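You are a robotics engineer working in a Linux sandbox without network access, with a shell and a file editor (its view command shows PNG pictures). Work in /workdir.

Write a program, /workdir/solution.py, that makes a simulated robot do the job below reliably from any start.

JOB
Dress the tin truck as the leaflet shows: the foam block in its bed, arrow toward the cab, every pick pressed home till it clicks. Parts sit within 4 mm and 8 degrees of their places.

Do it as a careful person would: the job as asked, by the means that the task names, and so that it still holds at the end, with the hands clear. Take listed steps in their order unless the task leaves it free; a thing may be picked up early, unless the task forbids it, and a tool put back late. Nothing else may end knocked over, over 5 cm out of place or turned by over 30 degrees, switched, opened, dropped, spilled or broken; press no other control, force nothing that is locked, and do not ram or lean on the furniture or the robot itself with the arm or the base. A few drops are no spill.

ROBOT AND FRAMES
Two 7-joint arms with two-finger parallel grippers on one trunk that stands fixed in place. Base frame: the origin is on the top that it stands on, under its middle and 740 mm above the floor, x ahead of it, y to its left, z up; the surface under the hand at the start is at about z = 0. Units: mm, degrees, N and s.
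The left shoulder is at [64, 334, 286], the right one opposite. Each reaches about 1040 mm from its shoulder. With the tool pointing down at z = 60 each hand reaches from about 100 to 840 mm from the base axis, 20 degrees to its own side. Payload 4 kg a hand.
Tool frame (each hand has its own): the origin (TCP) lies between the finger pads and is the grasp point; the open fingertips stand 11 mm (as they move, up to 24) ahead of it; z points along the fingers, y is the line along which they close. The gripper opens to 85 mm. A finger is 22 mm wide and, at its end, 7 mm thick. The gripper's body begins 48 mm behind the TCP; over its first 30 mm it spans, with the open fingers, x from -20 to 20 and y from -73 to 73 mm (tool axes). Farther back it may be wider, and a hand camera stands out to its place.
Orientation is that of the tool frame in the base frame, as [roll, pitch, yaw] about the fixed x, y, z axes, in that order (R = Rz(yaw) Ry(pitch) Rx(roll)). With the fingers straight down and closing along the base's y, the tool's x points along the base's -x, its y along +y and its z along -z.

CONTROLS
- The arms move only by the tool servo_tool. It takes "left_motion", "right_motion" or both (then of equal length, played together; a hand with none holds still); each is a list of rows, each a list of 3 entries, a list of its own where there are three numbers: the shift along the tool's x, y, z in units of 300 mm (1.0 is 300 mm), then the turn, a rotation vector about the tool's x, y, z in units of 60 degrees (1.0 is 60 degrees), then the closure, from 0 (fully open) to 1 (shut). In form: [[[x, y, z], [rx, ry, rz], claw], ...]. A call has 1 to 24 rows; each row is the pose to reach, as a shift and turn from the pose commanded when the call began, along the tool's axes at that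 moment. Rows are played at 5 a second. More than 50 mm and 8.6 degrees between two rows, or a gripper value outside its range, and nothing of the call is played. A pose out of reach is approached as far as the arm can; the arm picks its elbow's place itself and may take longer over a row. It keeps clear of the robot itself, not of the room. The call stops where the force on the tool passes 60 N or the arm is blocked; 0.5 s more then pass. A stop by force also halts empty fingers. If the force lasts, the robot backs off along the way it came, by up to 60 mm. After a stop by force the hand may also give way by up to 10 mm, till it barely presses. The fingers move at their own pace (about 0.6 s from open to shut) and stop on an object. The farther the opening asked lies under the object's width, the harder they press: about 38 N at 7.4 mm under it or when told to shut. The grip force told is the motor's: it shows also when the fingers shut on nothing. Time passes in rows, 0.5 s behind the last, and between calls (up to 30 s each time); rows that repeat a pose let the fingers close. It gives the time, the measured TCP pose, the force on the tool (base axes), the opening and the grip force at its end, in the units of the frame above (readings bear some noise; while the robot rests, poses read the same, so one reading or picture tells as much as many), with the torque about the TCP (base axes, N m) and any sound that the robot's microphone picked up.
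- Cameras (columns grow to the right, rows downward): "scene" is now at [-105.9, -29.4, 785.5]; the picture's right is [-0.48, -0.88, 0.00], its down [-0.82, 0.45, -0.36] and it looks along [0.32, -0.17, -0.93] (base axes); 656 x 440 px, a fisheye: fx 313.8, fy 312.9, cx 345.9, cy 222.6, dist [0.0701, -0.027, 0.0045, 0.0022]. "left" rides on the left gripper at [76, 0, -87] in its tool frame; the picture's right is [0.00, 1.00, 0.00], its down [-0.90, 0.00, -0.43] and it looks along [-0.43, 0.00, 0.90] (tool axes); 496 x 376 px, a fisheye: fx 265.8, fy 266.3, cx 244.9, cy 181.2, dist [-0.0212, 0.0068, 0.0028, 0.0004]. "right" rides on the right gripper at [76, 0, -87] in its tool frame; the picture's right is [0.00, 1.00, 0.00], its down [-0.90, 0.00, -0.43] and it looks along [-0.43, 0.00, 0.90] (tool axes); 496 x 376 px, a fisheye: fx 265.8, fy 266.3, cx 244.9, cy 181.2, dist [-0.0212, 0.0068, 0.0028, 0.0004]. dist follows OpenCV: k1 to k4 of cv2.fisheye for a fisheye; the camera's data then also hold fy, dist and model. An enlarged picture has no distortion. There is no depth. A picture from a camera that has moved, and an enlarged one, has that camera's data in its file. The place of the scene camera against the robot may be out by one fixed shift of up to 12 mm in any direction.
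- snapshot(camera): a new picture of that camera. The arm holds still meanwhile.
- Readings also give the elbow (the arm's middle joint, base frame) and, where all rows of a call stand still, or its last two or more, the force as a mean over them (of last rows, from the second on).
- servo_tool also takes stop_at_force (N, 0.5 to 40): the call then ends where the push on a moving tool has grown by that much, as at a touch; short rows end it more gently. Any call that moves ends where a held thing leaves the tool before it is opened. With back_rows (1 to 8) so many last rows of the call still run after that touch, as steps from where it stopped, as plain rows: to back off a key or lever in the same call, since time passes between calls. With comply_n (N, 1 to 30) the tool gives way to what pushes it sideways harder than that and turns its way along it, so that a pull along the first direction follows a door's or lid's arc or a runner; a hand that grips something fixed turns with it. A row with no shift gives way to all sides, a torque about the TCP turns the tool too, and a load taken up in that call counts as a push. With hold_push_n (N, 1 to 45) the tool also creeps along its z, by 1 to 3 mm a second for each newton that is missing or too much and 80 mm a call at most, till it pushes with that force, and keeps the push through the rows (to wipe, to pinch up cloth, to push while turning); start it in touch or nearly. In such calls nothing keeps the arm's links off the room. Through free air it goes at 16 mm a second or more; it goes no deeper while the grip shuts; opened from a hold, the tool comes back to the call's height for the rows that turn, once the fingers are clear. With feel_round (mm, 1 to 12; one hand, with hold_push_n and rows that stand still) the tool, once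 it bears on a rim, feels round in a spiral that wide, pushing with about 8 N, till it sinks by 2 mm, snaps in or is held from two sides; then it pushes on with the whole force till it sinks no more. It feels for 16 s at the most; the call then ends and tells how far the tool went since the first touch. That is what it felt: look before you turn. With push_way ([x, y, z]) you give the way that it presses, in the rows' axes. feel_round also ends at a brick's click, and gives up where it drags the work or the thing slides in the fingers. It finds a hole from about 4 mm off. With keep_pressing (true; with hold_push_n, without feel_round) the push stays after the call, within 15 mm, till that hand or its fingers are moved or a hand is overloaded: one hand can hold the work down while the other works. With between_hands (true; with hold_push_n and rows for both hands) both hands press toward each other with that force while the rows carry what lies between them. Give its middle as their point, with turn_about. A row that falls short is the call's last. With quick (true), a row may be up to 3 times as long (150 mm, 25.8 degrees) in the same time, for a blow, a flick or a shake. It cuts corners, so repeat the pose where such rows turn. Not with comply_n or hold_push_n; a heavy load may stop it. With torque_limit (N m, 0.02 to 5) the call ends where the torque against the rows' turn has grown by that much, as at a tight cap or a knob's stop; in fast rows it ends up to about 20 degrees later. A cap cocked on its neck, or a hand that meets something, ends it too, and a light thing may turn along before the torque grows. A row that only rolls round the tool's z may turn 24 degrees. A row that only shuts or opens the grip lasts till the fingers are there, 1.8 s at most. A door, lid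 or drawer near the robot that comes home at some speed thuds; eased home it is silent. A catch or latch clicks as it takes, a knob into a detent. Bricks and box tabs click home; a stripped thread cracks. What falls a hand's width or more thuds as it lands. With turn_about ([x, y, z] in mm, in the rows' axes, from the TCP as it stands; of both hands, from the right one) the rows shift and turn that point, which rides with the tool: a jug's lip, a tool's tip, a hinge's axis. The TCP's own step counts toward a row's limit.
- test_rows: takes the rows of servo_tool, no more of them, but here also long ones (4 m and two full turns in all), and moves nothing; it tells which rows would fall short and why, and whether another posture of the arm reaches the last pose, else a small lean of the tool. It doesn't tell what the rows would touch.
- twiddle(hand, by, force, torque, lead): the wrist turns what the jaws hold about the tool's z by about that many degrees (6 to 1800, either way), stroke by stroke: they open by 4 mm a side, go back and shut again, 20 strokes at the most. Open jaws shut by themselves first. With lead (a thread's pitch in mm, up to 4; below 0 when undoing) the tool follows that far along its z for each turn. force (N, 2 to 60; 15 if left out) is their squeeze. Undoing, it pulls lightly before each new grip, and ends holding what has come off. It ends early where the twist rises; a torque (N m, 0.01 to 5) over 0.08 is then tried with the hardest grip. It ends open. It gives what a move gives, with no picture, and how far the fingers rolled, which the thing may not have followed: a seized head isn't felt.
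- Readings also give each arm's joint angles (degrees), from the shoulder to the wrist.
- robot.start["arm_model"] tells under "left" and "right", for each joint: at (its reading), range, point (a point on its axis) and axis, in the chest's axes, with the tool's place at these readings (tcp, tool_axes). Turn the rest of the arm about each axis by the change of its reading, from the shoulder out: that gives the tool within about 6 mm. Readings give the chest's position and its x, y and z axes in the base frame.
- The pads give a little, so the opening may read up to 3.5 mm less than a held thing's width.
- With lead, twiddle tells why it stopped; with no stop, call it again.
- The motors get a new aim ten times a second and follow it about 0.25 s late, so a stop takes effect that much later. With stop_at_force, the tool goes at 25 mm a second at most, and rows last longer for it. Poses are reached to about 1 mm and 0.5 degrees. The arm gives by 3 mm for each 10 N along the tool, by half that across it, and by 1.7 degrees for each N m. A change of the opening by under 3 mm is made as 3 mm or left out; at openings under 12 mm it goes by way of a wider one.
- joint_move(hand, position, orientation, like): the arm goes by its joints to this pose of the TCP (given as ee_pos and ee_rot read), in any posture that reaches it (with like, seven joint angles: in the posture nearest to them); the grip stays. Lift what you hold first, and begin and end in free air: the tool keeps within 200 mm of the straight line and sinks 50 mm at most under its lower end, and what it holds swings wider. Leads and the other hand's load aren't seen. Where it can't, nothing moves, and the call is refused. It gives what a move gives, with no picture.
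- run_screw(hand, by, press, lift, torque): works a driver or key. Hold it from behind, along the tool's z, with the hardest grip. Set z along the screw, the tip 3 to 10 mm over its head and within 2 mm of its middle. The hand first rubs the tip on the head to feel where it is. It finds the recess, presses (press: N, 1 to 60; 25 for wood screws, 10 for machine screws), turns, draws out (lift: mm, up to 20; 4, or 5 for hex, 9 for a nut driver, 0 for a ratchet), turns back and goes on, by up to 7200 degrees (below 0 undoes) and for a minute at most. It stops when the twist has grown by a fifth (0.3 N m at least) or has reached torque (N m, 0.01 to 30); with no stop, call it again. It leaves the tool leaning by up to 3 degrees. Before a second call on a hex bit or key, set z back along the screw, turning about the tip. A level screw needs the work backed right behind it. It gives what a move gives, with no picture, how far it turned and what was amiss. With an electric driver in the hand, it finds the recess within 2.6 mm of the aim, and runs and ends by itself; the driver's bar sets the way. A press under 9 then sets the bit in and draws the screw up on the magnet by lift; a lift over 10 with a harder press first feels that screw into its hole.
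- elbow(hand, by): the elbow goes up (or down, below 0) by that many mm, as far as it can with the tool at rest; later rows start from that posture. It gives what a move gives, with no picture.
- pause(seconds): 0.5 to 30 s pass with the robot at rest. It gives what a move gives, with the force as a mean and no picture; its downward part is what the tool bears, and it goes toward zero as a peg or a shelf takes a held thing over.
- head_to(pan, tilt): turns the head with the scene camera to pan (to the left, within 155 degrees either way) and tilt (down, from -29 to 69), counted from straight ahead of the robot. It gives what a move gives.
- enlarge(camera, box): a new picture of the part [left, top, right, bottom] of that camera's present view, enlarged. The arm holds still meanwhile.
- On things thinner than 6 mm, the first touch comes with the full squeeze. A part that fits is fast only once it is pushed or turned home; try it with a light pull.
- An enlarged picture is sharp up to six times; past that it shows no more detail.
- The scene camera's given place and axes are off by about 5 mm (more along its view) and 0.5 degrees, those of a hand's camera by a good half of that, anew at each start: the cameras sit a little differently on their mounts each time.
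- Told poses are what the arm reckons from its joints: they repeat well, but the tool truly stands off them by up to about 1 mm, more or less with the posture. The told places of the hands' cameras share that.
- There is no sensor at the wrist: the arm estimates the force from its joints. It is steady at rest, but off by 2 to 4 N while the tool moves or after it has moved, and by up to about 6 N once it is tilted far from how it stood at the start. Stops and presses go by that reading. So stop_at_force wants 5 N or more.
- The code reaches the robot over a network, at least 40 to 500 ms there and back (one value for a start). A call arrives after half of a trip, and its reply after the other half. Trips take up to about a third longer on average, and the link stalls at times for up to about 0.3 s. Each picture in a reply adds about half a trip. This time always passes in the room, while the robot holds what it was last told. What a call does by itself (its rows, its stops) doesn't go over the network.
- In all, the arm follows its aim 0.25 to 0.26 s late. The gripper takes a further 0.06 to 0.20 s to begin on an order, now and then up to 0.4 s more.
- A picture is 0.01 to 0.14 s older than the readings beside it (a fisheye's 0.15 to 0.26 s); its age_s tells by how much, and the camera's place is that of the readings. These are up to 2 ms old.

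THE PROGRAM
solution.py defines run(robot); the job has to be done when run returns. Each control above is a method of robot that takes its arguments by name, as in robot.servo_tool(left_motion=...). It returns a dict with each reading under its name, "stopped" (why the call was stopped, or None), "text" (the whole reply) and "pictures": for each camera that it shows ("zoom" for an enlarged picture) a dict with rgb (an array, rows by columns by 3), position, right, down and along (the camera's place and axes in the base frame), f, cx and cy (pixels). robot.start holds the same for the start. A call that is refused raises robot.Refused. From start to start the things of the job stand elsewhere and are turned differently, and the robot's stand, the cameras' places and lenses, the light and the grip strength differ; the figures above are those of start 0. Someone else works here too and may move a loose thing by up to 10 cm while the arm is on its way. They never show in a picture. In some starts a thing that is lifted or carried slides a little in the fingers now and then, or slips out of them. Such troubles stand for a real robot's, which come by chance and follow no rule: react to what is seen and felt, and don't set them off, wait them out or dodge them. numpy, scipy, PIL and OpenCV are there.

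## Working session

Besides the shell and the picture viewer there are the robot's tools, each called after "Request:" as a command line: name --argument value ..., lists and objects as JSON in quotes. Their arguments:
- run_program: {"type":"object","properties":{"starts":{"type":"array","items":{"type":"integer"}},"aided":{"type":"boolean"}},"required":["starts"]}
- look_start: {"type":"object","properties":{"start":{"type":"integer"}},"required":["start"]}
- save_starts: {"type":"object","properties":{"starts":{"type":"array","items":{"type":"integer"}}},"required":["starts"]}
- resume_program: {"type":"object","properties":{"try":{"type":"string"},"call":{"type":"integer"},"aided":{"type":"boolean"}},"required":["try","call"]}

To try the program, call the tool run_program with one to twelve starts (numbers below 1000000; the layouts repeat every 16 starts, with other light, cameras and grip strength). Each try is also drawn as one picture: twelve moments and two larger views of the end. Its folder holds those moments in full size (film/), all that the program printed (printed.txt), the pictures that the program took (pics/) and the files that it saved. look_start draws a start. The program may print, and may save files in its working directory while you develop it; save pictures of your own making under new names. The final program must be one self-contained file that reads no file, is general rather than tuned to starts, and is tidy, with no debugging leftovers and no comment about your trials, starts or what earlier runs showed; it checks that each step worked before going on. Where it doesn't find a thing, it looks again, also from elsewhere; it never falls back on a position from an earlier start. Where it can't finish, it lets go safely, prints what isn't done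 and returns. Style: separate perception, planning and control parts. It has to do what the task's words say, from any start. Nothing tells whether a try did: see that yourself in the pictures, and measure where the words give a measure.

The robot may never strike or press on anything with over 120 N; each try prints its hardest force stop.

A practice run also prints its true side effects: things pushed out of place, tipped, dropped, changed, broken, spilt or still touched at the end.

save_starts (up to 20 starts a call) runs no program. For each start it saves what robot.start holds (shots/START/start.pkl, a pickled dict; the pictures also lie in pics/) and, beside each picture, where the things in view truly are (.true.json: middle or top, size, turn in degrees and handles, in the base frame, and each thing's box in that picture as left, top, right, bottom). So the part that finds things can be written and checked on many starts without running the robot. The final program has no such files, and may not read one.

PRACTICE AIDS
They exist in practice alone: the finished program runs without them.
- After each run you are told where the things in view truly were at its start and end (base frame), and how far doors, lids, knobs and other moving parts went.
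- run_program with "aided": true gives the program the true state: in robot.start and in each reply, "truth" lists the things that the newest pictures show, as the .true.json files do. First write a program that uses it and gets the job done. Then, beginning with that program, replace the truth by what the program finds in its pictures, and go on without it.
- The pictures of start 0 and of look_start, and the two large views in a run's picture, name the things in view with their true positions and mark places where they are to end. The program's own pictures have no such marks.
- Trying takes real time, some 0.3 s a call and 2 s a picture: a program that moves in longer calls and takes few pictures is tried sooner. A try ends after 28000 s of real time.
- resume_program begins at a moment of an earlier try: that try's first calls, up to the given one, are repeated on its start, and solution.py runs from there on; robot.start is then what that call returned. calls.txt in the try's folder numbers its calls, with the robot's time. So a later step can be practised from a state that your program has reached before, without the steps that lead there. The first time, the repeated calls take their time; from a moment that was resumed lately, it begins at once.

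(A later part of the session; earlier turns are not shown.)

```bash
cd /workdir && sed -n 92,110p src/72_foam.py; sed -n 1,12p src/74_planting.py; cat src/44_picks.py
```

```text
            arms.slide(hand, bed @ shift(aside + 100 * Z) @ grip, row_mm=10)
        raise Setback("the foam does not go into the bed")

    def load(self, hand):
        """One go at it. If that fails, the foam is set down where it was taken."""
        origin = self.scene.frames["foam"]
        grip = self.take(hand)
        try:
            self.lower(hand, grip)
        except Setback:
            if self.arms.gap(hand) > RIDGE_SQUEEZE + 1:
                self.pilot.go(hand, shift(50 * Z) @ origin @ grip)
                self.arms.slide(hand, shift(-3 * Z) @ origin @ grip, stop_at_force=7)
            raise
        finally:
            self.scene.frames["foam"] = self.arms.tool(hand) @ inverse(grip)
            self.let_go(hand)
# =============================================================================
# The job: the picks
# =============================================================================

FEELING_OFFSETS = [(0, 0), (2.5, 0), (-2.5, 0), (0, 2.5), (0, -2.5)]


class Planter:
    """Takes picks and presses them into the foam."""

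    def __init__(self, arms, scene, pilot, lookout):
        self.arms, self.scene, self.pilot, self.lookout = arms, scene, pilot, lookout
# =============================================================================
# Perception: the picks
# =============================================================================

CLEAR, SURE, LIKELY, UNSEEN = 0.6, 0.48, 0.36, 0.3    # scores of a pick, and of its parts that no picture shows
SEATED_SLACK = (3, 3, 3, 2, 2, 30)                    # of a pick that stands in a hole, in mm and degrees


@dataclass(eq=False)
class Pick:
    kind: Kind
    frame: np.ndarray
    score: float = 0.0
    spread: float = 9.0    # how far its head or tip may be off

    @property
    def head(self):
        return place(self.frame, self.kind.head * Z)

    @property
    def tip(self):
        return place(self.frame, self.kind.tip)

    @property
    def middle(self):
        return place(self.frame, (self.kind.top - self.kind.foot) / 2 * Z)

    @property
    def balls(self):
        return place_balls(self.frame, self.kind.balls)

    def overlaps(self, other):
        return min(np.linalg.norm(self.head - other.head) - 25, apart(self.frame, other.frame)[0] - 10) < 0


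def in_view(kind, frame, picture, screens):
    """Which of a pick's outline samples neither the screens, the robot nor its own head hide."""
    offsets = kind.outline.contour(frame, picture.eye)[0] - picture.eye
    rays, distance = unit(offsets), np.linalg.norm(offsets, axis=-1)
    free = screens.plus(robot=picture.robot_balls).depth(picture.eye, rays) > distance - 3
    head = place_balls(frame, kind.balls[kind.balls[:, 3] > 10])
    if len(head):
        free &= (ball_depth(head, picture.eye, rays) > distance) | (kind.outline.part == "head")
    return free


def pick_score(kind, views, inset=1.5):
    """How well a pick shows in (picture, frames, samples in view) triples: 1 at best."""
    stem = kind.outline.part == "stem"
    total, count = 0.2 * UNSEEN, 0.2
    for picture, frames, free in views:
        inside, outside = edge_values(kind.outline, frames, picture, np.where(stem, inset, 2.5 if kind is SIGN else 5))
        value = inside - np.where(stem | (kind is SIGN), 1, 0.6) * outside
        seen = np.isfinite(value) & free
        total, count = total + np.where(seen, value, 0), count + seen
    return (total / count) @ np.where(stem, kind.stem_share / stem.sum(), (1 - kind.stem_share) / (~stem).sum())


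def edge_offsets(outline, frame, picture, reach):
    """For each sample: its place, its outward direction, how far out the edge is seen, and how clearly."""
    points, normals = outline.contour(frame, picture.eye)
    steps = np.linspace(-1, 1, 29) * (reach + 1.5 + 1.5 * outline.slack[:, None])
    values = picture.read(outline.colour, points[:, None] + normals[:, None] * steps[..., None])
    seen = np.isfinite(values).all(1)
    values, rows = np.nan_to_num(values), np.arange(len(points))
    total = np.cumsum(values - 0.5, 1)
    run = total - np.minimum(np.minimum.accumulate(total, 1), 0)
    last = run.argmax(1)
    after = np.minimum(last + 1, 28)
    spacing = steps[:, 1] - steps[:, 0]
    share = (values[rows, last] - 0.5) / np.maximum(values[rows, last] - values[rows, after], 1e-3)
    clear = np.clip(run[rows, last] * spacing / 0.8, 0, 1) * (last < 27) * seen
    return points, normals, steps[rows, last] + np.clip(share, 0, 1) * spacing, clear


def fit_pick(kind, guess, pictures, screens, drift, handle=None, slack=(15, 15, 15, 20, 20, 30),
             reaches=(7, 5, 3, 2, 1.5, 1)):
    """Fit a pick to the edges in the pictures.

    `drift` is how far each camera may be off. `slack` is how far the guess may be off, along and about the axes
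    of `handle`.
    """
    handle = guess @ shift(kind.head * Z) if handle is None else handle
    prior = 1 / np.concatenate([slack, np.repeat(np.broadcast_to(drift, len(pictures)), 3)]) ** 2
    steps, frame = np.zeros(len(prior)), guess
    for reach in reaches:
        rows = []
        for index, picture in enumerate(pictures):
            own = slice(6 + 3 * index, 9 + 3 * index)
            points, normals, offset, clear = edge_offsets(kind.outline, shift(steps[own]) @ frame, picture, reach)
            slope = np.zeros((len(points), len(steps)))
            slope[:, :3], slope[:, own] = normals @ handle[:3, :3], normals
            slope[:, 3:6] = np.radians(np.cross(points - place(handle, steps[:3]), normals) @ handle[:3, :3])
            noise = np.hypot(kind.outline.slack, 0.4 / picture.pixels_per_mm(points[0]))
            rows.append((slope, offset, clear * in_view(kind, frame, picture, screens), noise))
        slopes, offsets, clear, noise = map(np.concatenate, zip(*rows))
        change = np.zeros(len(steps))
        for tolerance in (reach, reach / 2, reach / 4, reach / 4):
            weight = clear / noise ** 2 / (1 + (offsets - slopes @ change) ** 2 / (noise ** 2 + tolerance ** 2)) ** 2
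            information = (slopes.T * weight) @ slopes + np.diag(prior)
            change = np.linalg.solve(information, slopes.T @ (weight * offsets) - prior * steps)
        steps += change
        frame = handle @ nudge(steps[:6]) @ inverse(handle) @ guess
    views = [(picture, shift(offset) @ frame, in_view(kind, frame, picture, screens))
             for picture, offset in zip(pictures, steps[6:].reshape(-1, 3))]
    ends = place(inverse(handle) @ frame, [kind.tip, kind.head * Z])
    levers = [np.hstack([np.eye(3), np.radians(np.cross(np.eye(3), end)).T]) for end in ends]
    covariance = np.linalg.inv(information)[:6, :6]
    spread = np.sqrt(max(np.linalg.eigvalsh(lever @ covariance @ lever.T)[-1] for lever in levers))
    return Pick(kind, frame, float(pick_score(kind, views)), float(spread))


def resting_pick(kind, guess, pictures, screens, drift, **options):
    """Fit a pick; its score suffers if it would float in the air or sink into something."""
    pick = fit_pick(kind, guess, pictures, screens, drift, **options)
    balls = pick.balls
    gaps = screens.gaps(balls)
    sunk = -min(gaps[kind.balls[:, 2] > 0].min(), (balls[:, 2] - balls[:, 3]).min())
    pick.score -= 0.01 * (max(0, sunk - 3 * drift - 3) + max(0, gaps.min() - 3 * drift - 3))
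    if kind is SIGN and not any(shows_lettering(pick.frame, picture) for picture in pictures):
        pick.score -= 0.25
    return pick


def shows_lettering(frame, picture):
    """Whether the middle of the sign's nearer face is lighter than its black borders."""
    face = 2.5 * np.sign(place(inverse(frame), picture.eye)[1])
    points = place(frame, grid(np.arange(-24, 25), [face], SIGN.head + np.array([-9, 0, 9]))).reshape(-1, 3, 3)
    low, middle, high = look_up(picture.map("light"), picture.project(points)).mean(0)
    return middle - max(low, high) > 0.12


@functools.lru_cache(maxsize=None)
def attitudes(count, rolls, sweep=180):
    """Turns whose z axes are spread evenly over all directions; x is level at the first roll."""
    height, heading = 1 - (2 * np.arange(count) + 1) / count, np.arange(count) * 137.508
    frames = turn(Z, heading) @ turn(X, np.degrees(np.arccos(height)))
    return (frames[:, None] @ turn(Z, np.arange(rolls) * sweep / rolls)).reshape(-1, 4, 4)


def rough_scores(kind, frames, pictures):
    return pick_score(kind, [(picture, frames, True) for picture in pictures], 2.8)


def frames_through(kind, anchor, height, pictures):
    """The likeliest frames of a pick whose axis, at `height`, passes through `anchor`."""
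    frames = shift(anchor) @ attitudes(*((1500, 3) if kind.flat else (500, 1))) @ shift(-height * Z)
    frames = frames[place(frames, [kind.tip, kind.top * Z])[..., 2].min(1) > -12]
    scores = rough_scores(kind, frames, pictures) + 0.03 * frames[:, 2, 2] * (not kind.flat)
    for _ in range(3):
        best = frames[scores.argmax()]
        scores[angle_between(frames[:, :3, 2], best[:3, 2]) < 12] = -1
        yield best


def peaks(picture, colour, size):
    """Pixels at which a patch of a colour, about `size` pixels in radius, stands out, and by how much."""
    shrink = max(1, int(size / 4))
    small = cv2.resize(picture.map(colour), None, fx=1 / shrink, fy=1 / shrink, interpolation=cv2.INTER_AREA)
    patch, round_it = (cv2.GaussianBlur(small, (0, 0), share * size / shrink) for share in (0.55, 1.3))
    response = 2 * (patch - round_it)
    rows, columns = np.nonzero((response >= cv2.dilate(response, np.ones((7, 7)))) & (response > 0.2))
    return zip((np.column_stack([columns, rows]) + 0.5) * shrink - 0.5, response[rows, columns])


def anchors(colour, radius, rest, pictures, plausible):
    """Points at which the pictures agree on a patch of a colour, the best first; `rest` is its usual height."""
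    heights, found = np.arange(4, 230, 4.0), []
    sizes = {picture: radius * picture.pixels_per_mm(picture.aim(rest)) for picture in pictures}
    for picture in pictures:
        for pixel, response in peaks(picture, colour, sizes[picture]):
            points = picture.on_level(np.tile(pixel, (len(heights), 1)), heights[:, None])
            total, count = np.zeros(len(heights)), np.full(len(heights), 0.3)
            for other in pictures:
                share = other.sees(points, 3) * unit(other.eye - points)[:, 2] ** 2
                if share.any():
                    total += share * np.nan_to_num(look_up(other.map(colour, 0.3 * sizes[other]), other.project(points)))
                    count += share
            agreement = total / count + 0.1 * np.exp(-((heights - rest) / 15) ** 2)
            best = agreement.argmax()
            if picture.sees(points[best]) and unit(picture.eye - points[best])[2] > 0.25:
                found.append((agreement[best] * np.sqrt(response) * (1 if picture.lens is None else 0.8), points[best]))
    points = []
    for _, point in sorted(found, key=lambda item: -item[0]):
        if all(np.linalg.norm(point - other) > 22 for other in points) and plausible(point):
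            points.append(point)
    return points


def clearest(pictures, point, count=4):
    """The pictures that show a point best."""
    seeing = [picture for picture in pictures if picture.sees(point, 5)]
    return sorted(seeing, key=lambda picture: -picture.pixels_per_mm(point) * unit(picture.eye - point)[2])[:count]


def candidates(kind, count, pictures, screens, seats, plausible, drift, known):
    """Picks of a kind that the pictures may show: standing in one of the seats, or at a patch of colour."""
    found = []
    for seat in seats:
        frames = seat @ turn(Z, np.arange(0, 180, 12.0) if kind.flat else np.zeros(1))
        showing = clearest(pictures, place(seat, kind.head * Z))
        scores = rough_scores(kind, frames, showing) if showing else np.zeros(1)
        if scores.max() > 0.2:
            found.append(resting_pick(kind, frames[scores.argmax()], showing, screens, drift, slack=SEATED_SLACK))
    rest = 5 if kind.flat else kind.girth / 2
    searches = [(kind.colour, 13 if kind.flat else 0.45 * kind.girth, rest, kind.head), ("stem", 6, rest + 2, 3)]
    for colour, radius, rest, height in searches[:1 if kind is SIGN else 2]:
        tries = count + 3
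        for anchor in anchors(colour, radius, rest, pictures, plausible):
            clear = [pick for pick in distinct(found, known) if pick.score > CLEAR]
            if len(clear) >= count or not tries:
                break
            if all(ball_room(pick.balls, np.array([[*anchor, 0]])) > 8 for pick in clear + known):
                showing, tries = clearest(pictures, anchor), tries - 1
                found += [resting_pick(kind, frame, showing, screens, drift)
                          for frame in frames_through(kind, anchor, height, showing)]
    return [pick for pick in found if pick.score > LIKELY and plausible(pick.head)]


def distinct(picks, known=()):
    """The best of the picks, without those that stand for the same thing as a better or a known one."""
    kept = []
    for pick in sorted(picks, key=lambda pick: -pick.score):
        if not any(pick.overlaps(other) for other in [*kept, *known]):
            kept.append(pick)
    return kept


def find_picks(wanted, pictures, screens, seats, plausible, drift, known=()):
    """As many as can be found of the `wanted` kinds, other than the `known` picks."""
    found, chosen = [], []
    for kind in sorted(set(wanted), key=SEARCH_ORDER.index):
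        clear = [pick for pick in found if pick.score > CLEAR]
        found += candidates(kind, wanted.count(kind), pictures, screens, seats, plausible, drift, [*known, *clear])
    for pick in sorted(found, key=lambda pick: -pick.score):
        if sum(other.kind is pick.kind for other in chosen) < wanted.count(pick.kind):
            chosen += distinct([pick], [*known, *chosen])
    return chosen
```

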